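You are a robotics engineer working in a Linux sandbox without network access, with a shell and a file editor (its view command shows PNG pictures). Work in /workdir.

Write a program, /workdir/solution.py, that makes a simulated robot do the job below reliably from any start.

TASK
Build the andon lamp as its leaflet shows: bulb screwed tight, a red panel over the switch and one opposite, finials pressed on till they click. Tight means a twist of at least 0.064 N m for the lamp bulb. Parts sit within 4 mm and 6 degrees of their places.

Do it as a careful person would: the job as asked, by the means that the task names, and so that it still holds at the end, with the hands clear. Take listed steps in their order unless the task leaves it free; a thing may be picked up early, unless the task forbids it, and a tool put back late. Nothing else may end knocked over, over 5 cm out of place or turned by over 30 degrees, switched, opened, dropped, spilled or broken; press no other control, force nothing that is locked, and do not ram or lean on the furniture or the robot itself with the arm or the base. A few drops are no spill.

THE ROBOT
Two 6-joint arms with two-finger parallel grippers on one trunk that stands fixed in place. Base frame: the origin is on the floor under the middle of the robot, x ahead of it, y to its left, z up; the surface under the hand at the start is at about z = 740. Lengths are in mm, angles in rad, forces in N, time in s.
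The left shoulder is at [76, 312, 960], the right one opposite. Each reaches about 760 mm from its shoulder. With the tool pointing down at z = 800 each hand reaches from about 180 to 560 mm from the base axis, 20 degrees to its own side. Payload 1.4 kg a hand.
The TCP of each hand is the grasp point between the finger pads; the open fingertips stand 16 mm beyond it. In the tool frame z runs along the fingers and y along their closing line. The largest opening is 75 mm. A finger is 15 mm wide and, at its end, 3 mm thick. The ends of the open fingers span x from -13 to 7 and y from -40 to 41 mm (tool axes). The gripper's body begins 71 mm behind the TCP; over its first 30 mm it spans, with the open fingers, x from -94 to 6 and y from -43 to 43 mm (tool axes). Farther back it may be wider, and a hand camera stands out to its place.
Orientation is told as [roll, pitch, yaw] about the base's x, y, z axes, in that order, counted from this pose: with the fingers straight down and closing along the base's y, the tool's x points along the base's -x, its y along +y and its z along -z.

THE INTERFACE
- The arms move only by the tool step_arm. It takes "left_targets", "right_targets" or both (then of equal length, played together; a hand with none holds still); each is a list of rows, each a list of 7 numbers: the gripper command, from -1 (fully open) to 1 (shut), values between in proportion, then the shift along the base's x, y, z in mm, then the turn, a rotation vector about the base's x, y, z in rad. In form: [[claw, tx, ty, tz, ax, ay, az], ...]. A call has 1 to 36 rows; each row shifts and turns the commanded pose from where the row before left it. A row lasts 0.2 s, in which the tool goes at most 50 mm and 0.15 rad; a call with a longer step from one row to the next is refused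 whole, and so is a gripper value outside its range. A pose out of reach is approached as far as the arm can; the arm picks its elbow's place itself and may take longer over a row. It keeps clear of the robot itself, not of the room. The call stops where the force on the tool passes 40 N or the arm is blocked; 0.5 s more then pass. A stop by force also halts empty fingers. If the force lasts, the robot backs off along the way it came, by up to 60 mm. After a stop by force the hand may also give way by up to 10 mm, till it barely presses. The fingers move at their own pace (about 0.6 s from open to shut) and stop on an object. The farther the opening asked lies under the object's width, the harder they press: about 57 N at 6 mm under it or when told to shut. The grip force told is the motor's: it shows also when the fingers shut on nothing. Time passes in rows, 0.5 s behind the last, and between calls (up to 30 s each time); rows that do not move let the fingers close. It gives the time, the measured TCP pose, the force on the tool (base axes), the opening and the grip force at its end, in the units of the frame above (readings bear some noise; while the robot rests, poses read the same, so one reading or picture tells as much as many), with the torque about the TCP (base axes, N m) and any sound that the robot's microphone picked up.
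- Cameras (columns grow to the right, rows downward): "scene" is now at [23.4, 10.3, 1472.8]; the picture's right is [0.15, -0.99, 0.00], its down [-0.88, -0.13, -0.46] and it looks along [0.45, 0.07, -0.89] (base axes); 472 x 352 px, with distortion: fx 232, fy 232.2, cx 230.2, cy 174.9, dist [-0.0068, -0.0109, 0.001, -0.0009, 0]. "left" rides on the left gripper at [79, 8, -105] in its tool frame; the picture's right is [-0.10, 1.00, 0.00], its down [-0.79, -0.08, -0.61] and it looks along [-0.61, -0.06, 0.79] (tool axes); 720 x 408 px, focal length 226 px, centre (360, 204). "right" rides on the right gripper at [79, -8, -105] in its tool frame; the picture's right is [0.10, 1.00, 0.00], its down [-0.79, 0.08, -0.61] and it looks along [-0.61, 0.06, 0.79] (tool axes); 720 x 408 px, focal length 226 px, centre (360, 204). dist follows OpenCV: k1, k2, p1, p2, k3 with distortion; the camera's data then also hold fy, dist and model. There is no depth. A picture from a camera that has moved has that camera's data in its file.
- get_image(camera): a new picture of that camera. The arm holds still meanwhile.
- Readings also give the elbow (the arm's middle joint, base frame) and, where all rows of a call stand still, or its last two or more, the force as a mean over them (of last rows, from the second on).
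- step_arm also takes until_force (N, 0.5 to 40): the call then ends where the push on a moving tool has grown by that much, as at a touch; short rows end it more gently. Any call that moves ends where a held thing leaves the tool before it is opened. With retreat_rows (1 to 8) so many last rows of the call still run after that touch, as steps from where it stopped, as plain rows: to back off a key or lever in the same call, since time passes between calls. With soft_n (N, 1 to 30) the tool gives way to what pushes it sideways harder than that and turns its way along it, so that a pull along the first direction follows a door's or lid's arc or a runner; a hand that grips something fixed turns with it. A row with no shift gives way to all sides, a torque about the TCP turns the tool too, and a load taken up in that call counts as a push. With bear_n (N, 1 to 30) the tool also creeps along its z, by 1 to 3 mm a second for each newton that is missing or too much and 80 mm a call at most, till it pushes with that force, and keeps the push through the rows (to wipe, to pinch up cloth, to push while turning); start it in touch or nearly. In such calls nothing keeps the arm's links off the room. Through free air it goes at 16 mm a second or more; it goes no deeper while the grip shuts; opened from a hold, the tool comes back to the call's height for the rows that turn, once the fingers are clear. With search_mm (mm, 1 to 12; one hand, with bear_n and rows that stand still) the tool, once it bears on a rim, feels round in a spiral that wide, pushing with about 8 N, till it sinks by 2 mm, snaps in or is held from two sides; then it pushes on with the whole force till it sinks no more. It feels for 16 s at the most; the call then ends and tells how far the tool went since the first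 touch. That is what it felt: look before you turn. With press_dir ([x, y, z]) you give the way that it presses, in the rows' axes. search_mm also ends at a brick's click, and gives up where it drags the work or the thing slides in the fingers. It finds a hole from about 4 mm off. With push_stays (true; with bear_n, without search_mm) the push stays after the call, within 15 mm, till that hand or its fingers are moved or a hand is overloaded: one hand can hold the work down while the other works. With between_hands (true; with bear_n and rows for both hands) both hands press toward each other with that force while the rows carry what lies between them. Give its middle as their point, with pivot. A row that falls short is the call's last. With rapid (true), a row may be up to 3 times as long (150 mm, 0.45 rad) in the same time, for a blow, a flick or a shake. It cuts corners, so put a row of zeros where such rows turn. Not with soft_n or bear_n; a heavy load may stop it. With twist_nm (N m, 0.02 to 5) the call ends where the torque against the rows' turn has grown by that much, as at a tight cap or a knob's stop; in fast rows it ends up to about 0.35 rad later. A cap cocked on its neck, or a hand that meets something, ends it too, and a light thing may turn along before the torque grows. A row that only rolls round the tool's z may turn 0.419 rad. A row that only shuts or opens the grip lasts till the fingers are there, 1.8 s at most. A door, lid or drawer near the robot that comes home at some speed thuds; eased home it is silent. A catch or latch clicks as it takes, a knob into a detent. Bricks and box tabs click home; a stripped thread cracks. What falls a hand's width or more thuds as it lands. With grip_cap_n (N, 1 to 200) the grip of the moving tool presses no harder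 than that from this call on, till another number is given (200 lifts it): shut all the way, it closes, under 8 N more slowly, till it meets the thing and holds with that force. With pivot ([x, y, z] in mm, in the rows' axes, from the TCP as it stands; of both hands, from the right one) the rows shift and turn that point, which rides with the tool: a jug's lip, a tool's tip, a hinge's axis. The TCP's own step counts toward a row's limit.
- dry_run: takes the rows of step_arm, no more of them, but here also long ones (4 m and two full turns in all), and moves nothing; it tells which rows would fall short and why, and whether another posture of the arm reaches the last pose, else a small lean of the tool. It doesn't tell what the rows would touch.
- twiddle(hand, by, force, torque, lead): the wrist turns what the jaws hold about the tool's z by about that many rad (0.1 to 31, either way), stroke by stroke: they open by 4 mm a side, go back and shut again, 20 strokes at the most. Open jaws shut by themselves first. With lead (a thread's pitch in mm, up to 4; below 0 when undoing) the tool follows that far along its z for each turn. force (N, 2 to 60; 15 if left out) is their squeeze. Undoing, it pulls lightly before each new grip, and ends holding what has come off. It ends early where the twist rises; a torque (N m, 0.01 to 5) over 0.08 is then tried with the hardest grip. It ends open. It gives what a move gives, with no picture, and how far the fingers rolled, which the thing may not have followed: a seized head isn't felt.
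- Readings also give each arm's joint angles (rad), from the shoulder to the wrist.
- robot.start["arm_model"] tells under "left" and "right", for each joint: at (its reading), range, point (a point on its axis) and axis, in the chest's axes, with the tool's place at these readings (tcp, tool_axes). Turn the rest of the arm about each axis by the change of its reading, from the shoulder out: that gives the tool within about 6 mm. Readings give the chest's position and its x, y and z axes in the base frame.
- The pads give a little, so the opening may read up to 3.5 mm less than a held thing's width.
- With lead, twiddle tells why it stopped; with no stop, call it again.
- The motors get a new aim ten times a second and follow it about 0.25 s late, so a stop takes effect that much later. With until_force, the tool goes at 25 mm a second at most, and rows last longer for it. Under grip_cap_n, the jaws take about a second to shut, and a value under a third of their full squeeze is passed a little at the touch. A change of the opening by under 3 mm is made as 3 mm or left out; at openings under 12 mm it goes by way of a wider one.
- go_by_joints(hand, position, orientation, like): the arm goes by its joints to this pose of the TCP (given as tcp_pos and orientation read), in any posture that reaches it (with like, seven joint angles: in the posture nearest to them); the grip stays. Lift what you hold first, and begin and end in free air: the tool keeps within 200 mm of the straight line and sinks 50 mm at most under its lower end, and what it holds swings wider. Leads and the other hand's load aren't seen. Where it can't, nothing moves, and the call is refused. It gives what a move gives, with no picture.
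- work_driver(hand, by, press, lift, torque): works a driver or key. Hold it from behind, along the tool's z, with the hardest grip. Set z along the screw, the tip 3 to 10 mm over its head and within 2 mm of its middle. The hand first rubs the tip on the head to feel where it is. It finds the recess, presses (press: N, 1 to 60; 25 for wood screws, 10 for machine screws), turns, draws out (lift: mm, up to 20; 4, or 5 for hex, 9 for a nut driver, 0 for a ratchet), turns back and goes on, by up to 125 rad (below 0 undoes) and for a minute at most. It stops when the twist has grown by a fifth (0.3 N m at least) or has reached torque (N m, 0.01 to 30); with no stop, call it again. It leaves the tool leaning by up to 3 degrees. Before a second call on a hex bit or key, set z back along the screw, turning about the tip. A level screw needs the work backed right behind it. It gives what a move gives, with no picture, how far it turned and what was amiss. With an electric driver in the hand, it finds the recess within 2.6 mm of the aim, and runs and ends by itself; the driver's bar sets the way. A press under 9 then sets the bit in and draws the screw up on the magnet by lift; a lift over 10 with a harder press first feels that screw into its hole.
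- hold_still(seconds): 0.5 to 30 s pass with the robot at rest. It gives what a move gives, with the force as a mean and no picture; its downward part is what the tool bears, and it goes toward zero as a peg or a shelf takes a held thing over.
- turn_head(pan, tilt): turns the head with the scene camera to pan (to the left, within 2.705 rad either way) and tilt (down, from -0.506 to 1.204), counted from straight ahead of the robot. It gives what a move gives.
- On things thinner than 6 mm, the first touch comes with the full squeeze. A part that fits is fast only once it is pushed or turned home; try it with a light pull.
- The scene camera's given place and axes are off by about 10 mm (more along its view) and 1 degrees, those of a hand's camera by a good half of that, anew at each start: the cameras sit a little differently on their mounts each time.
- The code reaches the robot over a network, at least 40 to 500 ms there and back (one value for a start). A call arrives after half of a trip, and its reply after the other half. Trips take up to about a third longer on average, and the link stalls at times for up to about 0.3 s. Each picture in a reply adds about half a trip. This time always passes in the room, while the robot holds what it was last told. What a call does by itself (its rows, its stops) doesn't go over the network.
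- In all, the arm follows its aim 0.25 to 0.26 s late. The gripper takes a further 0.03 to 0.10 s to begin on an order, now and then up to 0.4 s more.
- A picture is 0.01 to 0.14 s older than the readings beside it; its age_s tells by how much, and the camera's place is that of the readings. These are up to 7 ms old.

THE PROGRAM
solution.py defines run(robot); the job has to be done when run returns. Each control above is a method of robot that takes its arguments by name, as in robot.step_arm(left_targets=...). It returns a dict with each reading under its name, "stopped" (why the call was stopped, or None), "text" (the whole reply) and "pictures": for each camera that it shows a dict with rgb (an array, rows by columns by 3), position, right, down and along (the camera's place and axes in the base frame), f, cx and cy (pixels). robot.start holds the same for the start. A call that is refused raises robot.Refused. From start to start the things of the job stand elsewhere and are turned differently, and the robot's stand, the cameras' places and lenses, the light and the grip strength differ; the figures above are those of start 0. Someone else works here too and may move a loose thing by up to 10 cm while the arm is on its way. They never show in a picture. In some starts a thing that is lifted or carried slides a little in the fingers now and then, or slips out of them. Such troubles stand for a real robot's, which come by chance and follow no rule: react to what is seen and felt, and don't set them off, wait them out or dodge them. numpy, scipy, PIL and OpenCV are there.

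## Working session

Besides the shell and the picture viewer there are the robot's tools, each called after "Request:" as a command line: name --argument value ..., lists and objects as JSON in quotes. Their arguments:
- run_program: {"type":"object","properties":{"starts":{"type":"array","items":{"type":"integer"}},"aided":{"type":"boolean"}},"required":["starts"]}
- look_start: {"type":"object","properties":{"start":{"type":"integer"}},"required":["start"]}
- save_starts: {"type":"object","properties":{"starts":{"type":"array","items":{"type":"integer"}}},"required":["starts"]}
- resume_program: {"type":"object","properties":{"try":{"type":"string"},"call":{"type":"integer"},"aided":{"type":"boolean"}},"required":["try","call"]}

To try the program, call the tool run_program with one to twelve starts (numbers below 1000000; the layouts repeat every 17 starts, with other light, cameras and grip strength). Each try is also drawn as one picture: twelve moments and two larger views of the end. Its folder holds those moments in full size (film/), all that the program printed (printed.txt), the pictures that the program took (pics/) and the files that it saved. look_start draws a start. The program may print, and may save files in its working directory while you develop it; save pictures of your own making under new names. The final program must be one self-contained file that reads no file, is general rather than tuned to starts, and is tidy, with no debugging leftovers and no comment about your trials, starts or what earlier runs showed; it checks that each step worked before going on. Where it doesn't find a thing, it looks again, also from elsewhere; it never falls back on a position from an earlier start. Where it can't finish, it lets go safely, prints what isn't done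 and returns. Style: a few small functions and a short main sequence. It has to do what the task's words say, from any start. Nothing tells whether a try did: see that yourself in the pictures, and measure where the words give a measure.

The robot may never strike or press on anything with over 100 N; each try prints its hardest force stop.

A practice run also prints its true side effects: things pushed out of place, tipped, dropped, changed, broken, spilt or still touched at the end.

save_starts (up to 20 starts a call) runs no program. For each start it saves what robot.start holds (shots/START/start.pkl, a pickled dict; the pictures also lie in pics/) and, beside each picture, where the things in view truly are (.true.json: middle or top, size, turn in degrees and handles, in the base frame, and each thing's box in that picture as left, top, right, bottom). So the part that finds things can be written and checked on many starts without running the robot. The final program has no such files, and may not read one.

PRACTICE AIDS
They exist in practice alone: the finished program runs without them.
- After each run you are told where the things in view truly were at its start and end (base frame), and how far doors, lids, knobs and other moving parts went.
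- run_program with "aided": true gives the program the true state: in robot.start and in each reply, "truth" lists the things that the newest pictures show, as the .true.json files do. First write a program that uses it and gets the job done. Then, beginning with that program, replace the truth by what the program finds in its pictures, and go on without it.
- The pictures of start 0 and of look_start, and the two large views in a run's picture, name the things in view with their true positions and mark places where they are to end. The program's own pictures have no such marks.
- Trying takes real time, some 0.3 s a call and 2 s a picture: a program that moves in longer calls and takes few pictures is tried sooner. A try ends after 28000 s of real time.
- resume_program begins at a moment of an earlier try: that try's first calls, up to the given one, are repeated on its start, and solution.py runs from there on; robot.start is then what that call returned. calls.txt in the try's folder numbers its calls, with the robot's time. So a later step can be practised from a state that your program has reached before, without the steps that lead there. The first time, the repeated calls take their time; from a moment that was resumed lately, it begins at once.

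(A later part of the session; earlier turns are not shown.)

```bash
cd /workdir && wc -l src/*.py && cat src/m_handle.py
```

```text
   139 src/a_geometry.py
    93 src/b_parts.py
   264 src/c_vision.py
    49 src/d_kinematics.py
   215 src/e_arm.py
   142 src/f_room.py
   219 src/g_bench.py
    56 src/h_find.py
   228 src/i_detect.py
   215 src/j_plan.py
    57 src/k_seats.py
   142 src/l_survey.py
   373 src/m_handle.py
   122 src/p_job.py
    18 src/z_main.py
  2332 total


# ---------------------------------------------------------------- taking and setting down

STILL, FINGER_GIVE = np.zeros(3), 5.0
JUST_TAKEN = np.array([0.8, 0.3, 0.8, 0.01, 0.012, 0.01])
SLIPPED = np.array([1.2, 0.5, 4, 0.03, 0.15, 0.03])
LET_GO = np.array([3, 3, 5, 0.12, 0.12, 0.05])
HOME = np.array([0.4, 0.4, 0.5, 0.005, 0.005, 0.01])
ROCKING = np.array([[0, 68, 0], [-68, 0, 0], 0 * Z, X, Y, 0 * Z]) * 0.008
WOBBLY = ROCKING @ ROCKING.T + np.diag(STANDING ** 2) / 2


def nearest_alike(kind, T, other):
    poses = T @ spin(2, np.arange(0, 2 * np.pi, 0.02)) if kind in ROUND else alike(kind, T)
    poses = np.r_[poses, poses @ UPSIDE_DOWN] if kind in REVERSIBLE else poses
    return poses[(poses[:, :3, :3] * other[:3, :3]).sum((1, 2)).argmax()]


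def confirm(bench, arm, part):
    """Corrects the pose of a thing by a picture from where the hand begins its approach."""
    if part is bench.base:
        if bench.look(arm).lamp_amiss:
            raise Setback("the base is not where it was")
        return
    before = part.pose  #dbg
    view = bench.look(arm, [part])
    print("  seen", round(view.quality, 2), round(part.share, 2), round(part.length), mm(gap(before, part.pose)))  #dbg
    if part.share < 0.42 and part.length > 40 and part.unseen < 2:
        part.doubted, part.unseen = True, part.unseen + 1
        raise Setback(f"the {part.kind} is not where it was")


def grip(bench, move):
    """Comes to a thing along the fingers, and shuts them on it; gives the pose that the tool was to have."""
    arm, hold, part = move.arm, move.hold, move.part
    if move.cost == np.inf:
        raise Setback("no grasp reaches the part")
    arm.claw = claw_for(hold["width"] + SPARE)
    back = slid(-hold["approach"], Z)
    bench.travel(arm, arm.reachable(part.pose @ hold["tool"] @ back))
    confirm(bench, arm, part)
    tool = part.pose @ hold["tool"]
    shift = norm(gap(arm.tool, tool @ back)[:3])
    if shift > 30:
        raise Setback(f"the {part.kind} has moved")
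    if shift > 2:
        arm.settle(tool @ back, tries=1)
    try:
        arm.settle(tool, tries=1)
        print("  at grasp", mm(gap(tool, arm.tool)), arm.force, true(part.kind, part.pose[:3, 3]))  #dbg
        if 1.5 < norm(gap(tool, arm.tool)[:3]) < 6:
            arm.settle(tool, tries=1)
        if norm(gap(tool, arm.tool)[:3]) > 6:
            raise Setback(f"the fingers do not get round the {part.kind}")
        arm.set_fingers(0, grip_cap_n=15 if part.kind == "bulb" else 200)
        print("  shut", arm.width, hold["width"], arm.reply[arm.name + "_gripper_force"], mm(gap(tool, arm.tool)), arm.force)  #dbg
        if not max(hold["narrow"] - 3.8, 1.2) < arm.width < hold["width"] + 2.5:
            raise Setback(f"the fingers missed the {part.kind}")
    except Setback:
        part.doubted = part is not bench.base
        arm.balked.append(arm.angles(tool)[0])
        let_go(arm, hold)
        raise
    return tool


def take(bench, move):
    """Picks a part up with the grasp of a move."""
    arm, part, tool = move.arm, move.part, grip(bench, move)
    offset, lift = (inv(arm.tool) @ tool)[:3, 3] * [1, 0, 1], part.lift
    arm.way_back = Move(0, part, arm, move.hold, part.pose)
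    part.pose, part.cover = pose(offset) @ inv(move.hold["tool"]), np.diag(SEEN_TWICE ** 2)
    part.landmark, part.lift, part.unseen, part.balks = False, LIFT, 0, 9 * (move.hold["width"] > move.hold["narrow"])
    arm.held, arm.taken, arm.approach, arm.grip = part, part.pose, move.hold["approach"], arm.width
    arm.glide(raised(arm.tool, lift + 8))


def let_go(arm, hold):
    """Takes the strain off the hand, opens it and draws it back."""
    arm.play([(arm.aim + arm.q) / 2, arm.q])
    arm.set_fingers(hold["width"] + SPARE)
    if arm.held:
        arm.held.pose, arm.held = arm.tool @ arm.held.pose, None
    arm.glide(arm.tool @ slid(-hold["approach"] - 4, Z))


def check_grasp(bench, arm, view):
    """Finds where the held part sits in the fingers now."""
    part, tool = arm.held, arm.tool
    turn = block_diag(tool[:3, :3], tool[:3, :3])
    firm, slipped = (fitted(part.kind, tool @ arm.taken, turn @ np.diag(spread ** 2) @ turn.T, [view], bench.bodies())
                     for spread in (JUST_TAKEN, SLIPPED))
    print("  grasp", round(firm.share, 2), round(slipped.share, 2), round(firm.length), mm(gap(arm.taken, inv(tool) @ firm.pose)), mm(gap(arm.taken, inv(tool) @ slipped.pose)))  #dbg
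    part.pose = inv(tool) @ firm.pose
    if slipped.share > max(firm.share + 0.1, 0.4):
        part.pose = arm.taken = inv(tool) @ slipped.pose


def put_down(bench, move):
    """Sets the held part down on the board."""
    arm, part = move.arm, move.part
    bench.travel(arm, arm.reachable(raised(move.goal, LIFT) @ inv(part.pose)))
    check_grasp(bench, arm, bench.look(arm))
    arm.glide(raised(move.goal, -2) @ inv(part.pose), shake=True)
    let_go(arm, move.hold)
    if move.rest is not None:
        part.pose, part.rest, part.doubted = move.ends, move.rest, True


def slide_base(bench, goal):
    """Pinches the wall of the battery pocket, and slides the bare base over the board."""
    move = best_move(bench, bench.base, first_holds(bench, bench.base), goal[None], 0)
    arm, _ = move.arm, grip(bench, move)
    tool, middle, aim, moved = arm.tool, bench.base.pose[:3, 3], STILL, np.eye(4)
    end = goal[:3, 3] + FINGER_GIVE * unit(goal[:3, 3] - middle)
    try:
        for _ in range(4):
            left = (end - apply(moved, middle)) * [1, 1, 0]
            if norm(left) > 3:
                arm.feel(tool, tool[:3, 3], [(0, aim, STILL, -Z), (4 + int(norm(left) / 3), aim + left, STILL, -Z),
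                                             (4, aim + left, STILL, -Z)])
                aim, step = aim + left, gap(tool, arm.tool) * [1, 1, 0, 0, 0, 1]
                moved = nudged(tool, step) @ inv(tool)
                print("  slid", mm(gap(tool, arm.tool)), arm.force, arm.width)  #dbg
    finally:
        bench.move_lamp(moved)
        bench.lamp_cover = bench.lamp_cover + np.diag(NUDGED ** 2) * 6
        let_go(arm, move.hold)
    bench.look(arm)
    print("  base", mm(twist(moved))[[0, 1, 5]], mm(twist(bench.base.pose))[[0, 1, 5]])  #dbg


# ---------------------------------------------------------------- putting parts in

def line_up(bench, arm, seat, goal):
    """Brings the held part just over its seat, by the pictures; gives the pose in which it is seated."""
    part, posts = arm.held, [post.part for post in seat.posts]
    height = seat.entry + HOVER
    target = nearest_alike(part.kind, seat.pose, goal)
    bench.travel(arm, arm.reachable(pose(seat.aside()) @ raised(target, height) @ inv(part.pose)))
    for count in range(4):
        view = bench.look(arm, posts)
        if view.lamp_amiss:
            raise Setback("the lamp is not where it was")
        check_grasp(bench, arm, view)
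        target = nearest_alike(part.kind, seat.pose, goal)
        miss = gap(arm.tool @ part.pose, raised(target, height))
        print("  over", round(view.quality, 2), view.lamp, mm(miss), "lamp", mm(twist(bench.base.pose))[[0, 1, 5]], "seat", (seat.pose - bench.base.pose @ seat.local)[:2, 3], [round(float(p.share), 2) for p in posts], true(part.kind, (arm.tool @ part.pose)[:3, 3]))  #dbg
        if norm(miss[:2]) < 6 and norm(miss[2:] * [1, 150, 150, 150]) < 8:
            return target
        if norm(miss[:2]) > 30:
            break
        arm.settle(raised(target, height) @ inv(part.pose), tries=1)
    raise Setback(f"the {part.kind} does not come into line with its seat")


def height_over(arm, target):
    return (arm.tool @ arm.held.pose - target)[2, 3]


def foot_of(part, T):
    return apply(T, part.shape.points[:, 2].min() * Z)


def enter(arm, seat, target):
    """Feels the held part into the mouth of its seat; tells whether it went in."""
    mouth = raised(target, seat.entry)
    tool, foot = mouth @ inv(arm.held.pose), foot_of(arm.held, mouth)
    leads = np.array([(a, b, 0) for a, b in CORNERS]) * (seat.slopes > 0)
    axes = seat.base.pose[:3, :3].T
    leans = np.cross(Z, (leads * seat.slopes) @ axes)
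    reach = arm.angles(np.array([pose(foot, lean) @ pose(-foot) @ tool for lean in leans]))[1]
    pick = (reach.clip(None, 0.08) + RANDOM.uniform(0, 0.04, 4)).argmax()
    lead, lean = leads[pick] @ axes, leans[pick]
    back = -lead * (3.8 if seat.kind == "post" else 2 if seat.posts else 2.6)
    arm.settle(pose(foot + back + 6 * Z, lean) @ pose(-foot) @ tool, 1.5)
    print("  near", mm(gap(pose(foot + back + 6 * Z, lean) @ pose(-foot) @ tool, arm.tool)), lead)  #dbg
    steps = [(0, back + 6 * Z, lean, STILL), (5, back - Z, lean, STILL)]
    if lead.any() and not seat.posts:
        steps += [(3, back - Z, lean, -3 * Z), (10, lead - Z, lean, lead - 3 * Z), (6, -2 * Z, STILL, 0.5 * lead - 3 * Z),
                  (8, -4 * Z, STILL, -3 * Z)]
    else:
        steps += [(5, 4 * lead - Z, lean, STILL), (5, 4 * lead - 7 * Z, 0.3 * lean, STILL),
                  (4, 2 * lead - 11 * Z, STILL, -Z), (6, -min(15, seat.entry + 3) * Z, STILL, -Z)]
    arm.feel(tool, foot, steps)
    print("  in", mm(gap(mouth, arm.tool @ arm.held.pose)), arm.force, arm.torque * 100)  #dbg
    return height_over(arm, mouth) < -(min(7.5, seat.entry - 3) if seat.posts else 3.5)


def slide_down(arm, target, drop):
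    """Wiggles the held part down its seat till it is this high above it, or sinks no more."""
    tool, foot = target @ inv(arm.held.pose), foot_of(arm.held, target)
    sway = 1.5 * target[:3, 0] * ("panel" in arm.held.kind)
    push = 0.5
    while push < 6 and height_over(arm, target) > drop + 0.5:
        before = height_over(arm, target)
        heights = np.linspace(before, max(before - 15 if before < 55 else 45, drop - 2), 5)
        rows = 2 + int(before - heights[-1]) // 16
        sides = np.array([0, 1, -1, 1, -1]) * (before < 55)
        arm.feel(tool, foot, [(rows * (k > 0), h * Z, STILL, s * sway - push * Z) for k, (h, s) in enumerate(zip(heights, sides))]
                 + [(4, heights[-1] * Z, STILL, -push * Z)])
        print("  down", mm(gap(target, arm.tool @ arm.held.pose)), push, arm.force, arm.torque * 100, said(arm.reply))  #dbg
        push += 2 * (height_over(arm, target) > heights[-1] + 3) + 3 * (height_over(arm, target) > before - 1)


def back_out(arm, seat, target):
    """Lifts the held part straight out of its seat; tells whether it came free."""
    arm.play([arm.q])
    for pull in (0, 2, 4):
        height = height_over(arm, target)
        top = max(height, seat.entry + HOVER)
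        arm.feel(raised(arm.tool, -height), foot_of(arm.held, target),
                 [(0, height * Z, STILL, STILL), (6 + int(top - height) // 5, top * Z, STILL, pull * Z)])
        if height_over(arm, target) > seat.entry + 3:
            return True
    return False


def check_seat(bench, arm, seat, part):
    """Looks whether a part that was let go sits in its seat, from more sides as long as that isn't plain."""
    left, part.pose = part.pose, nearest_alike(part.kind, seat.pose, part.pose)
    part.rest, part.seated = None, True
    views = [bench.look(arm)]
    for last in (False, False, True):
        home, amiss = (fitted(part.kind, T, spread, views[-2:], bench.bodies([part]))
                       for T, spread in ((part.pose, HOME), (left, LET_GO)))
        off = gap(nearest_alike(part.kind, part.pose, amiss.pose), amiss.pose)
        astray = amiss.share > max(home.share + 0.15, 0.55) and (norm(off[:3]) > 3.5 or norm(off[3:]) > 0.1)
        print("  check", round(views[-1].quality, 2), round(home.share, 2), round(home.length), mm(gap(part.pose, home.pose)), round(amiss.share, 2), round(amiss.length), mm(off), true(part.kind, part.pose[:3, 3]))  #dbg
        if not astray and (max(home.share, amiss.share) > 0.3 if last else home.share > 0.5 and home.length > 50):
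            seat.part, part.landmark = part, part.kind == "post"
            part.cover = WOBBLY if part.landmark else part.cover
            return
        views += [] if last else close_view(bench, part, views)
    part.pose, part.seated, part.doubted, part.lift = amiss.pose, False, True, max(LIFT, seat.entry + HOVER)
    raise Setback(f"the {part.kind} does not sit in its seat")


def put_in(bench, seat, move):
    """Sets the held part into its seat."""
    arm, part = move.arm, move.part
    drop = (move.goal - seat.pose)[2, 3]
    part.balks += 1
    target = line_up(bench, arm, seat, move.goal)
    bench.lamp_cover, arm.heard = bench.lamp_cover + np.diag(NUDGED ** 2), ""
    try:
        if enter(arm, seat, target):
            slide_down(arm, target, drop)
    except Setback:
        if arm.lost_hold():
            raise
    seat.fast |= seat.kind == "finial" and snapped(arm)
    highest = min(drop + 8 * (drop > 0 or seat.kind == "bulb") + 2.5, seat.entry - 3)
    if height_over(arm, target) > highest and not snapped(arm) and back_out(arm, seat, target):
        raise Setback(f"the {part.kind} does not go in")
    let_go(arm, move.hold)
    check_seat(bench, arm, seat, part)


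# ---------------------------------------------------------------- pressing a finial on

def snapped(arm):
    return "snap" in arm.heard or "click" in arm.heard


def pressing_move(bench, finial):
    """A way to hold a finial on its pin with which the arm can press hard."""
    options = []
    for arm in bench.arms:
        holds = grasps("finial")[grasps("finial")["width"] < 17]
        q, reach = arm.angles(finial.pose @ holds["tool"])
        holds = holds[reach > 0]
        holds["price"] += (40 - arm.strength(q[reach > 0])).clip(0) / 2
        options += [(arm, holds)] * bool(len(holds))
    return best_move(bench, finial, options, finial.pose[None], 0)


def press_finial(bench, seat):
    """Takes hold of a finial that sits on its pin, and presses ever harder till it snaps on."""
    move = pressing_move(bench, seat.part)
    arm, _ = move.arm, grip(bench, move)
    tool, foot, arm.heard = arm.tool, foot_of(seat.part, seat.part.pose), ""
    bench.lamp_cover = bench.lamp_cover + np.diag(NUDGED ** 2)
    print("  pressing", arm.name, round(move.cost, 1), np.degrees(np.arccos(-tool[2, 2])).round(), arm.strength(arm.q[None]))  #dbg
    try:
        for push in np.linspace(4, np.clip(arm.strength(arm.q[None])[0], 10, 37), 12):
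            sunk = (arm.tool - tool)[2, 3] * Z
            arm.feel(tool, foot, [(0, sunk, STILL, (3 - push) * Z), (5, sunk, STILL, -push * Z)])
            print("  press", round(push), mm(gap(tool, arm.tool)), arm.force, arm.width, said(arm.reply))  #dbg
            if snapped(arm) or norm(gap(tool, arm.tool)[:3]) > 20:
                break
        arm.feel(tool, foot, [(0, sunk, STILL, -push * Z), (7, -Z, STILL, STILL)])
    finally:
        seat.fast = snapped(arm)
        let_go(arm, move.hold)
    if not seat.fast:
        arm.balked.append(arm.angles(tool)[0])
        raise Setback("the finial does not snap on")


# ---------------------------------------------------------------- screwing the bulb in

BULB_WIDTH, BULB_SQUEEZE, BULB_TWIST, PITCH, BULB_DOWN = 32, 12, 0.1, 2.7, RECESS_FLOOR + 41


def longest_stroke(bench, middle):
    """The arm that can turn farthest round the bulb, the pose at which it begins, and the angle."""
    angles, strokes = np.linspace(0, -4 * np.pi, 145), []
    for arm, tilt in itertools.product(bench.arms, np.linspace(-0.9, 0.9, 9)):
        tools = pose(middle) @ spin(2, angles) @ spin(1, tilt) @ TOOL_DOWN @ slid(-8, Z)
        q, reach = arm.angles(np.stack([tools, tools @ slid(-45, Z)]))
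        room = arm_clearance(arm, q[0], bench.obstacles(t for t in bench.things if t.kind == "bulb"), BULB_WIDTH + SPARE)
        good = (reach[0] > 0.06) & (room > 4) & np.r_[True, abs(np.diff(q[0], axis=0)).max(1) < 0.3]
        for first in np.flatnonzero(good[:72] & (reach[1, :72] > 0.02)):
            count = np.r_[good[first:first + 28], False].argmin()
            worth = -angles[count - 1] - abs(tilt) + 2 * reach[0, first:first + count].min().clip(None, 0.2)
            strokes.append((worth, arm, tools[first], -angles[count - 1]))
    if not strokes:
        raise Setback("no hand can turn the bulb")
    return max(strokes, key=lambda stroke: stroke[0])[1:]


def turn_stroke(arm, tool, middle, angle):
    """Turns the bulb by one stroke, pressing it down meanwhile; tells how far, and whether the twist stopped it."""
    rows, push, tight = 4 + int(angle / 0.1), -6 * Z, False
    arm.set_fingers(0, grip_cap_n=BULB_SQUEEZE)
    try:
        if abs(arm.width - BULB_WIDTH) > 4:
            raise Setback("the fingers missed the bulb")
        arm.feel(tool, middle, [(0, STILL, STILL, STILL), (4, STILL, STILL, push)])
        arm.feel(tool, middle, [(0, STILL, STILL, push), (rows, STILL, -angle * Z, push)], twist_nm=BULB_TWIST)
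        arm.feel(tool, middle, [(0, STILL, -angle * Z, push), (4, STILL, -angle * Z, -Z)])
    except Setback:
        tight = "torque grew" in (arm.reply["stopped"] or "")
        if not tight:
            raise
    finally:
        print("  stroke", tight, mm(gap(tool, arm.tool)), arm.width, arm.force, arm.torque * 100, said(arm.reply)[:60])  #dbg
        arm.set_fingers(BULB_WIDTH + SPARE + 6)
    arm.move([arm.aim])
    turned = (1 - gap(tool, arm.tool)[5]) % (2 * np.pi) - 1
    arm.feel(tool, middle, [(0, STILL, -turned * Z, STILL), (5 + int(turned / 0.13), STILL, STILL, STILL),
                            (5, STILL, STILL, STILL)])
    return turned, tight


def screw_bulb(bench, seat):
    """Screws the bulb in, stroke by stroke, till it is down its thread and the twist has stopped two strokes running."""
    bulb = seat.part
    arm, tool, angle = longest_stroke(bench, apply(bulb.pose, 7 * Z))
    print("  strokes", arm.name, angle, tool[2, 2])  #dbg
    tool, stops = pose(-bulb.pose[:3, 3]) @ tool, 0
    arm.claw = claw_for(BULB_WIDTH + SPARE)
    bench.travel(arm, arm.reachable(pose(bulb.pose[:3, 3]) @ tool @ slid(-45, Z)))
    if bench.look(arm).lamp_amiss:
        raise Setback("the lamp is not where it was")
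    arm.glide(pose(bulb.pose[:3, 3]) @ tool, shake=True)
    try:
        for _ in range(int(30 / angle) + 3):
            turned, tight = turn_stroke(arm, pose(bulb.pose[:3, 3]) @ tool, apply(bulb.pose, 7 * Z), angle)
            sunk = min(turned * PITCH / (2 * np.pi), bulb.pose[2, 3] - BULB_DOWN)
            bulb.pose, stops = raised(bulb.pose, -sunk), (stops + 1) * tight
            bench.lamp_cover = bench.lamp_cover + np.diag(NUDGED ** 2)
            bench.look(arm)
            print("  bulb", round(turned, 2), bulb.pose[2, 3].round(1), mm(twist(bench.base.pose))[[0, 1, 5]], true("bulb", 0 * Z), true("holder", 0 * Z))  #dbg
            seat.fast = stops > 1 and turned < 0.5 and bulb.pose[2, 3] < BULB_DOWN + PITCH
            if seat.fast:
                return
    finally:
        bulb.doubted = not seat.fast
        arm.glide(pose(bulb.pose[:3, 3]) @ tool @ slid(-45, Z))
    raise Setback("the bulb does not get tight")
```

```bash
cd /workdir && cat src/e_arm.py src/f_room.py
```

```text
# ---------------------------------------------------------------- one arm

OPEN = 75.0
SHAKE = np.outer([20, -17, 14, -11, 8, -5, 2, 0], [0.6, 1.7, -1.2, 1.2, 1, 0.9]) / 1000
# Errors of an arm: its stand, joint zeros, sag per joint, tool offset, and play in the joints.
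STAND, ZERO, SAG, TIP, PLAY = (slice(6 * i, 6 * i + 6) for i in range(5))
ERROR_SPREAD = np.r_[15, 15, 10, np.array([10, 10, 12, 5, 4, 3, 50, 45, 50, 1, 4, 4, 7, 4, 1]) / 1000,
                     0.6, 0.6, 0.6, np.array([3, 3, 3, 2.6, 1.1, 1, 1.5, 2, 1.6]) / 1000]
STIFFNESS = np.array([80, 80, 80, 10, 10, 10]) * 1000.0
USUAL_SAG, BACKLASH = np.array([[0, 8, 4, 10, 0, 0], [0, 0, 0, 1.8, 2.6, 0.8]]) / 1000


class Setback(Exception):
    """A step did not work out, and may be tried again."""


def gravity_loads(side, q):
    """Roughly how hard gravity turns each joint, on a scale of one."""
    def height(angles):
        return apply_each(links(side, angles)[2], np.array([-40.0, 0, -110]))[..., 2]

    sinking = (height(q)[..., None] - height(q[..., None, :] + 1e-4 * np.eye(6))) / 1e-4
    return sinking / [400, 400, 250, 130, 60, 20]


def apply_each(T, points):
    return (T[..., :3, :3] @ points[..., None])[..., 0] + T[..., :3, 3]


def claw_for(width):
    return float(np.clip(1 - 2 * width / OPEN, -1, 1))


def paces(rows):
    """Shares of the way after each row of a move that starts and ends gently."""
    count = int(rows) + 3 if rows > 0.5 else 1
    pace = np.minimum(np.arange(1, count + 1), np.arange(count, 0, -1)).clip(0, 3)
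    return np.cumsum(pace) / pace.sum()


class Arm:
    """Moves one arm, and keeps an estimate of how its true pose differs from its readings."""

    def __init__(self, robot, name):
        self.robot, self.name, self.side = robot, name, 1 if name == "left" else -1
        self.stand = np.eye(4)
        self.errors, self.cover = np.zeros(30), np.diag(ERROR_SPREAD ** 2)
        right, along = (unit(np.array([a, b * self.side, c])) * s for a, b, c, s in
                        ((-0.098, 0.995, 0, self.side), (-0.609, -0.06, 0.791, 1)))
        self.mount = frame(right, np.cross(along, right), along, [79, 8 * self.side, -104.5])
        self.fingers = [Shape(finger_solids(s, s == self.side)) for s in (1, -1)]
        self.palm = Shape(palm_solids(self.side))
        self.held, self.claw, self.heard = None, -1.0, ""
        self.refused, self.balked = [], []
        self.read(robot.start)
        self.aim = self.seen_at = self.q

    def read(self, reply):
        tool = pose(reply[self.name + "_tcp_pos"],
                    Rotation.from_euler("xyz", reply[self.name + "_orientation"]).as_rotvec())
        self.q = joint_angles(self.side, tool @ TOOL_DOWN)
        self.width, self.reply = reply[self.name + "_grip_width"], reply
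        self.heard += reply.get("heard", "")
        self.force, self.torque = (np.array(reply[self.name + key]) for key in ("_ft_force", "_torque"))

    def slack(self, q, errors):
        load = gravity_loads(self.side, q)
        return errors[ZERO] + errors[PLAY] + (USUAL_SAG + errors[SAG]) * load + BACKLASH * np.tanh(8 * load)

    def frames(self, q, errors=None):
        """True poses of forearm, wrist and tool in the world, at readings q."""
        e = self.errors if errors is None else errors
        forearm, wrist, tool = links(self.side, q + self.slack(q, e))
        return pose(*e[STAND].reshape(2, 3)) @ self.stand @ np.stack(
            [forearm, wrist, tool @ pose(*e[TIP].reshape(2, 3))], -3)

    @property
    def tool(self):
        return self.frames(self.q)[2]

    def angles(self, T):
        """Readings that put the tool at the poses T, and how far inside the reach they are."""
        stand, tip = (pose(*self.errors[part].reshape(2, 3)) for part in (STAND, TIP))
        true = joint_angles(self.side, inv(stand @ self.stand) @ T @ inv(tip))
        q = true - self.slack(true - self.slack(true, self.errors), self.errors)
        missed = norm(self.frames(q)[..., 2, :3, 3] - T[..., :3, 3], axis=-1)
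        return q, np.where(missed < 0.3, reach_left(q), -1)

    def rough_reach(self, T):
        q = joint_angles(self.side, inv(self.stand) @ T)
        return np.where(q[..., 2] > FOREARM_BEND + 1e-3, reach_left(q), -1)

    def doubt(self):
        """Covariance of the tool's pose, and the gain that turns a correction of it into errors."""
        kept = np.ones(30)
        kept[PLAY] = np.exp(-abs(self.q - self.seen_at).max() / 0.4 - 0.02)
        self.errors, self.seen_at = self.errors * kept, self.q
        self.cover = self.cover * np.outer(kept, kept) + np.diag((1 - kept ** 2) * ERROR_SPREAD ** 2)
        H = slopes(lambda step: self.frames(self.q, self.errors + step)[2], 30)
        spread = H @ self.cover @ H.T
        return spread, self.cover @ H.T @ inv(spread)

    def learn(self, correction, narrowing, gain):
        self.errors = self.errors + gain @ correction
        self.cover = self.cover - gain @ narrowing @ gain.T

    def hand(self, width=None):
        """The gripper's bodies in the tool's frame."""
        half = (self.width if width is None else width) / 2
        return [(self.fingers[0], pose(half * Y)), (self.fingers[1], pose(-half * Y)),
                (self.palm, np.eye(4)), (MOTOR, np.eye(4))]

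    def lost_hold(self):
        return self.held is not None and self.width < max(self.grip - 9, min(self.grip / 2, 9))

    def picture(self):
        return View(self.robot.get_image(camera=self.name)["pictures"][self.name])

    def steps(self, path):
        tools = links(self.side, np.array(path))[2]
        return np.array([gap(a, b) for a, b in zip(tools, tools[1:])])

    def play(self, path, **options):
        """Sends joint angles as rows."""
        stops = [self.aim, *np.clip(path, LOWEST, HIGHEST)]
        steps = self.steps(stops)
        counts = np.maximum(norm(steps[:, :3], axis=1) / 48, norm(steps[:, 3:], axis=1) / 0.14).astype(int) + 1
        path = [q for a, b, n in zip(stops, stops[1:], counts) for q in np.linspace(a, b, n + 1)[1:]]
        for first in range(0, len(path), 36):
            part = np.array(path[first:first + 36])
            rows = [[self.claw, *map(float, step)] for step in self.steps(np.r_[[self.aim], part])]
            self.read(self.robot.step_arm(**{self.name + "_targets": rows}, **options))
            self.aim = part[-1]
            short = "out of reach" in self.reply["text"]
            if "robot's body" in self.reply["text"]:
                self.refused.append(path[-1])
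            if self.reply["stopped"] or short or self.lost_hold() or abs(self.q - self.aim)[:3].max() > 0.3:
                self.aim = self.q
                raise Setback(f"the {self.name} arm was stopped: {self.reply['stopped'] or 'it fell short'}")

    def eased(self, start, end, speed):
        """Joint angles for each row of a smooth move at about this many mm a second."""
        steps = self.steps(np.linspace(start, end, 11))
        rows = 10 * max(norm(steps[:, :3], axis=1).max() / min(0.2 * speed, 45),
                        norm(steps[:, 3:], axis=1).max() / min(0.001 * speed, 0.135))
        return list(start + np.outer(paces(rows), end - start))

    def move(self, stops, shake=True):
        """Moves through joint angles in free air; a fading shake at the end frees the joints of their friction."""
        path = [q for a, b in zip([self.aim] + list(stops), stops) for q in self.eased(a, b, 200)]
        self.play(path + list(path[-1] + SHAKE) * shake)
        if shake:
            self.aim = self.q

    def reachable(self, T, margin=-0.04):
        """Readings for the poses T; where the wrist would bend too far, the tool leans about its point instead."""
        q, reach = self.angles(T)
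        for _ in range(3):
            excess = (q[..., 3:4] - HIGHEST[3] + 0.025).clip(0, 0.1)
            if excess.any():
                T, axes = T.copy(), self.frames(q)[..., 1, :3, 1]
                T[..., :3, :3] = Rotation.from_rotvec(-0.6 * excess * axes).as_matrix() @ T[..., :3, :3]
                q, reach = self.angles(T)
        if np.min(reach) < margin:
            raise Setback(f"out of the {self.name} arm's reach")
        return q

    def glide(self, T, shake=False, speed=80):
        """Moves the tool's aim straight to a pose."""
        start = self.frames(self.aim)[2]
        step = gap(start, T)
        shares = paces(5 * norm(step * [1, 1, 1, 150, 150, 150]) / speed)
        path = list(self.reachable(np.array([nudged(start, share * step) for share in shares])))
        self.play(path + list(path[-1] + SHAKE) if shake else path)

    def settle(self, T, tolerance=1.0, tries=2):
        """Brings the tool straight to a pose in free air, as exactly as it can."""
        for _ in range(tries):
            self.glide(T, shake=True)
            self.aim, miss = self.q, gap(self.tool, T)
            if norm(miss[:3] * [1, 1, 0.5]) < tolerance:
                break

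    def softness(self, q, point):
        """How far each joint gives at readings q[n], for each newton with which a point of the tool pushes."""
        moved = apply_each(self.frames(q[:, None] + 1e-4 * np.eye(7, 6, -1))[:, :, 2], point)
        return (moved[:, 1:] - moved[:, :1]) / 1e-4 / STIFFNESS[:, None]

    def strength(self, q):
        """How hard the fingertips can press down at readings q[n], before the aim leads too far for the robot."""
        pushes = np.arange(2, 46, 2)
        aims = q - np.multiply.outer(pushes, self.softness(q, 13 * Z)[..., 2])
        tool, led = links(self.side, q)[2], links(self.side, aims)[2]
        near = (norm((led - tool)[..., :3, 3], axis=-1) < 138) & ((led * tool)[..., :3, :3].sum((-1, -2)) > 1 + 2 * np.cos(0.46))
        return 2 * np.cumprod(near & (reach_left(aims) > -0.01), axis=0).sum(0)

    def feel(self, T, point, steps, **options):
        """Works the tool through small steps about the pose T, with the joints trembling against their friction.

        Each step tells its number of rows, and the shift, the turn about the point and the push at the point
        that are reached by then.  The aim leads the soft joints by as much as they give under that push.
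        """
        ends = np.cumsum([step[0] for step in steps])
        rows = np.arange(1, ends[-1] + 1)
        values = np.array([np.interp(rows, ends, column) for column in np.array([np.r_[s[1:]] for s in steps]).T]).T
        q = self.reachable(np.array([pose(point + v[:3], v[3:6]) @ pose(-point) @ T for v in values]), -0.12)
        give = np.einsum("njk,nk->nj", self.softness(q, apply(inv(T), point)), values[:, 6:])
        tremble = np.outer((-1) ** rows * np.minimum(1, (ends[-1] - rows) / 4), 0.7 * SHAKE[0])
        self.play(q + give + tremble, **options)

    def set_fingers(self, width, **options):
        self.claw = claw_for(width)
        self.play([self.aim], **options)


# ---------------------------------------------------------------- keeping clear

ROOMY = 32.0
LEVER = np.array([400, 400, 300, 200, 200, 100])
TRUNK = Shape(box("black", (-200, 147), 832, (600, 852)) + box("black", (-60, 75), 110, (852, 1600))
              + [block for y, half in itertools.product((300, -300), ((45, 28), (28, 45)))
                 for block in placed(box("black", 2 * half[0], 2 * half[1], (852, 975)), pose([60, y, 0]))])
OPEN_HAND = Shape(placed(finger_solids(1, False), pose(37.5 * Y)) + placed(finger_solids(-1, False), pose(-37.5 * Y)))
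LIMBS = [Shape(box("white", (0, 245), 80, (-35, 100))),
         Shape(box("black", (-35, 40), 70, (-32, 40)) + box("black", (-35, 40), 90, (40, 108))
               + box("black", (40, 95), 62, (-31, 45)))]


@functools.cache
def skin(shape, spacing):
    """Points spread over the faces of a body."""
    points = []
    for _, corners in shape.solids:
        for triangle in corners[ConvexHull(corners).simplices]:
            n = int(norm(triangle - np.roll(triangle, 1, 0), axis=1).max() / spacing * 2) + 1
            points.append([(i, j, n - i - j) for i in range(n + 1) for j in range(n + 1 - i)] @ triangle / n)
    points = np.concatenate(points)
    outermost = points[np.argsort(-norm(points - points.mean(0), axis=1))]
    return outermost[np.unique(outermost // spacing, axis=0, return_index=True)[1]]


@functools.cache
def patches(shape, spacing):
    """The skin of a body in bunches of 16 neighbouring points."""
    bunches, ready = [skin(shape, spacing)], []
    while bunches:
        p = bunches.pop()
        if len(p) <= 16:
            ready.append(np.resize(p, (16, 3)))
        else:
            bunches += np.array_split(p[np.argsort(p[:, np.ptp(p, axis=0).argmax()])], 2)
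    return np.array(ready)


class Obstacles:
    """Bodies in the world, each of their solids taken as a block."""

    def __init__(self, bodies, roomy=16.0):
        self.roomy = roomy
        self.into = np.array([pose(-c.mean(0)) @ inv(T) for shape, T in bodies for c in shape.corners])
        self.half = np.concatenate([np.ptp(shape.corners, axis=1) / 2 for shape, _ in bodies])

    @staticmethod
    def distance(local, half):
        out = abs(local) - half
        return norm(np.maximum(out, 0), axis=-1) + np.minimum(out.max(-1), 0)

    def gaps(self, points):
        """Distance from each point to the nearest block."""
        return functools.reduce(np.minimum, (self.distance(apply(T, points), half)
                                             for T, half in zip(self.into, self.half)))

    def clearance(self, shape, poses, spacing, berth=0.0):
        """Free room round a body at each of its poses, less the berth it needs, as far as it matters."""
        points = patches(shape, spacing)
        centres = points.mean(1)
        radii, middle = norm(points - centres[:, None], axis=2).max(1), centres.mean(0)
        local = self.into @ poses[:, None]
        bound = norm(points - middle, axis=2).max() + berth + self.roomy
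        which, block = np.nonzero(self.distance(apply_each(local, middle), self.half) < bound)
        local, half = local[which, block, :3].transpose(0, 2, 1), self.half[block, None]
        pair, patch = np.nonzero(self.distance(centres @ local[:, :3] + local[:, 3:], half) < radii + berth + self.roomy)
        near = self.distance(points[patch] @ local[pair, :3] + local[pair, 3:], half[pair]).min(1)
        room = np.full(len(poses), self.roomy)
        np.minimum.at(room, which[pair], near - berth)
        return room


def arm_clearance(arm, q, obstacles, width, load=None):
    """Free room round the arm at joint angles q[n]; load is (shape, pose in the tool's frame)."""
    forearm, wrist, tool = np.moveaxis(arm.frames(q), 1, 0)
    parts = [(finger, tool @ slid(s * width / 2, Y), 4, 0) for finger, s in zip(arm.fingers, (1, -1))]
    parts += [(arm.palm, tool, 8, 2), (HEEL, tool, 10, 0), (MOTOR, tool, 10, 3), (BRACKET, tool, 8, 3)]
    parts += [(load[0], tool @ load[1], 6, 0)] if load else []
    limbs = [(shape, T, 16, 6) for shape, T in zip(LIMBS, (forearm, wrist))]
    trunk, told = Obstacles([(TRUNK, np.eye(4))]), links(arm.side, q)[2]
    own = [(OPEN_HAND, told, 12, 28), (MOTOR, told, 16, 12), (BRACKET, told, 16, 0)]
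    own += [(load[0], told @ load[1], 12, 10)] if load else []
    refused = [norm((q - bad) * LEVER, axis=1) / 4 - 10 for bad in arm.refused]
    return np.min([obstacles.clearance(*part) for part in parts + limbs]
                  + [2 * trunk.clearance(*part) for part in own] + refused, axis=0)


def way_up(arm, q, clearance):
    """Joint angles that lead from q up and out into the open, step by step."""
    way = [q]
    for stride in (15, 20, 25, 30, 40, 50, 60, 70):
        steps = way[-1] + stride * unit(RANDOM.normal([0, -0.7, -0.3, 0, 0, 0], 1, (50, 6))) / LEVER
        room = clearance(np.r_[steps, (steps + way[-1]) / 2]).reshape(2, -1)
        downward, height = arm.frames(steps)[:, 2, 2, 2:].T
        worth = room.min(0) + room[0] + height.clip(None, 430) - 80 * downward + 1000 * reach_left(steps).clip(None, 0.04)
        way.append(steps[worth.argmax()])
    return way[1:]


def shortest_way(nodes, free):
    """The shortest chain of free steps from the first node to the second, or None."""
    cost, known = norm((nodes[:, None] - nodes) * LEVER, axis=2) + 60, set()
    for _ in range(150):
        _, following = dijkstra(cost, indices=1, return_predecessors=True)
        way = [0]
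        while way[-1] not in (1, -9999):
            way.append(following[way[-1]])
        if way[-1] != 1:
            break
        for a, b in sorted(zip(way, way[1:]), key=lambda pair: cost[pair]):
            if (a, b) not in known and not free(nodes[a], nodes[b]):
                cost[[a, b]] *= 1.03
                cost[a, b] = cost[b, a] = np.inf
                break
            known.add((a, b))
        else:
            return list(nodes[way[1:]])
    return None


def route(arm, goal, clearance):
    """Joint angles to pass on a free way to the goal: the farther from its ends, the more room it keeps."""
    ends = nodes = np.array([arm.aim, goal])
    allowed = 0.8 * clearance(ends) - 1
    for growth, most, extra in ((0.25, 30, None), (0.25, 30, 0), (0.15, 24, 20), (0.08, 16, 30), (0.04, 10, 60)):
        def blocked(q):
            need = allowed + growth * norm((q[:, None] - ends) * LEVER, axis=2)
            return clearance(q) < need.min(1).clip(None, most)

        if extra is not None:
            ups = np.array([way_up(arm, end, clearance) for end in ends])
            between = ups[0, -1] + RANDOM.uniform(0, 1, (extra, 1)) * (ups[1, -1] - ups[0, -1])
            nodes = np.r_[ups.reshape(-1, 6), between + RANDOM.normal(0, 0.2, (extra, 6))]
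            nodes = np.r_[ends, nodes[(reach_left(nodes) > 0.02) & ~blocked(nodes)]]
        way = shortest_way(nodes, lambda a, b: not blocked(np.linspace(a, b, int(norm((b - a) * LEVER) / 16) + 3)).any())
        if way:
            print("  tight route", most) if most < 24 else None  #dbg
            return way
    raise Setback("no free way for the arm")
```

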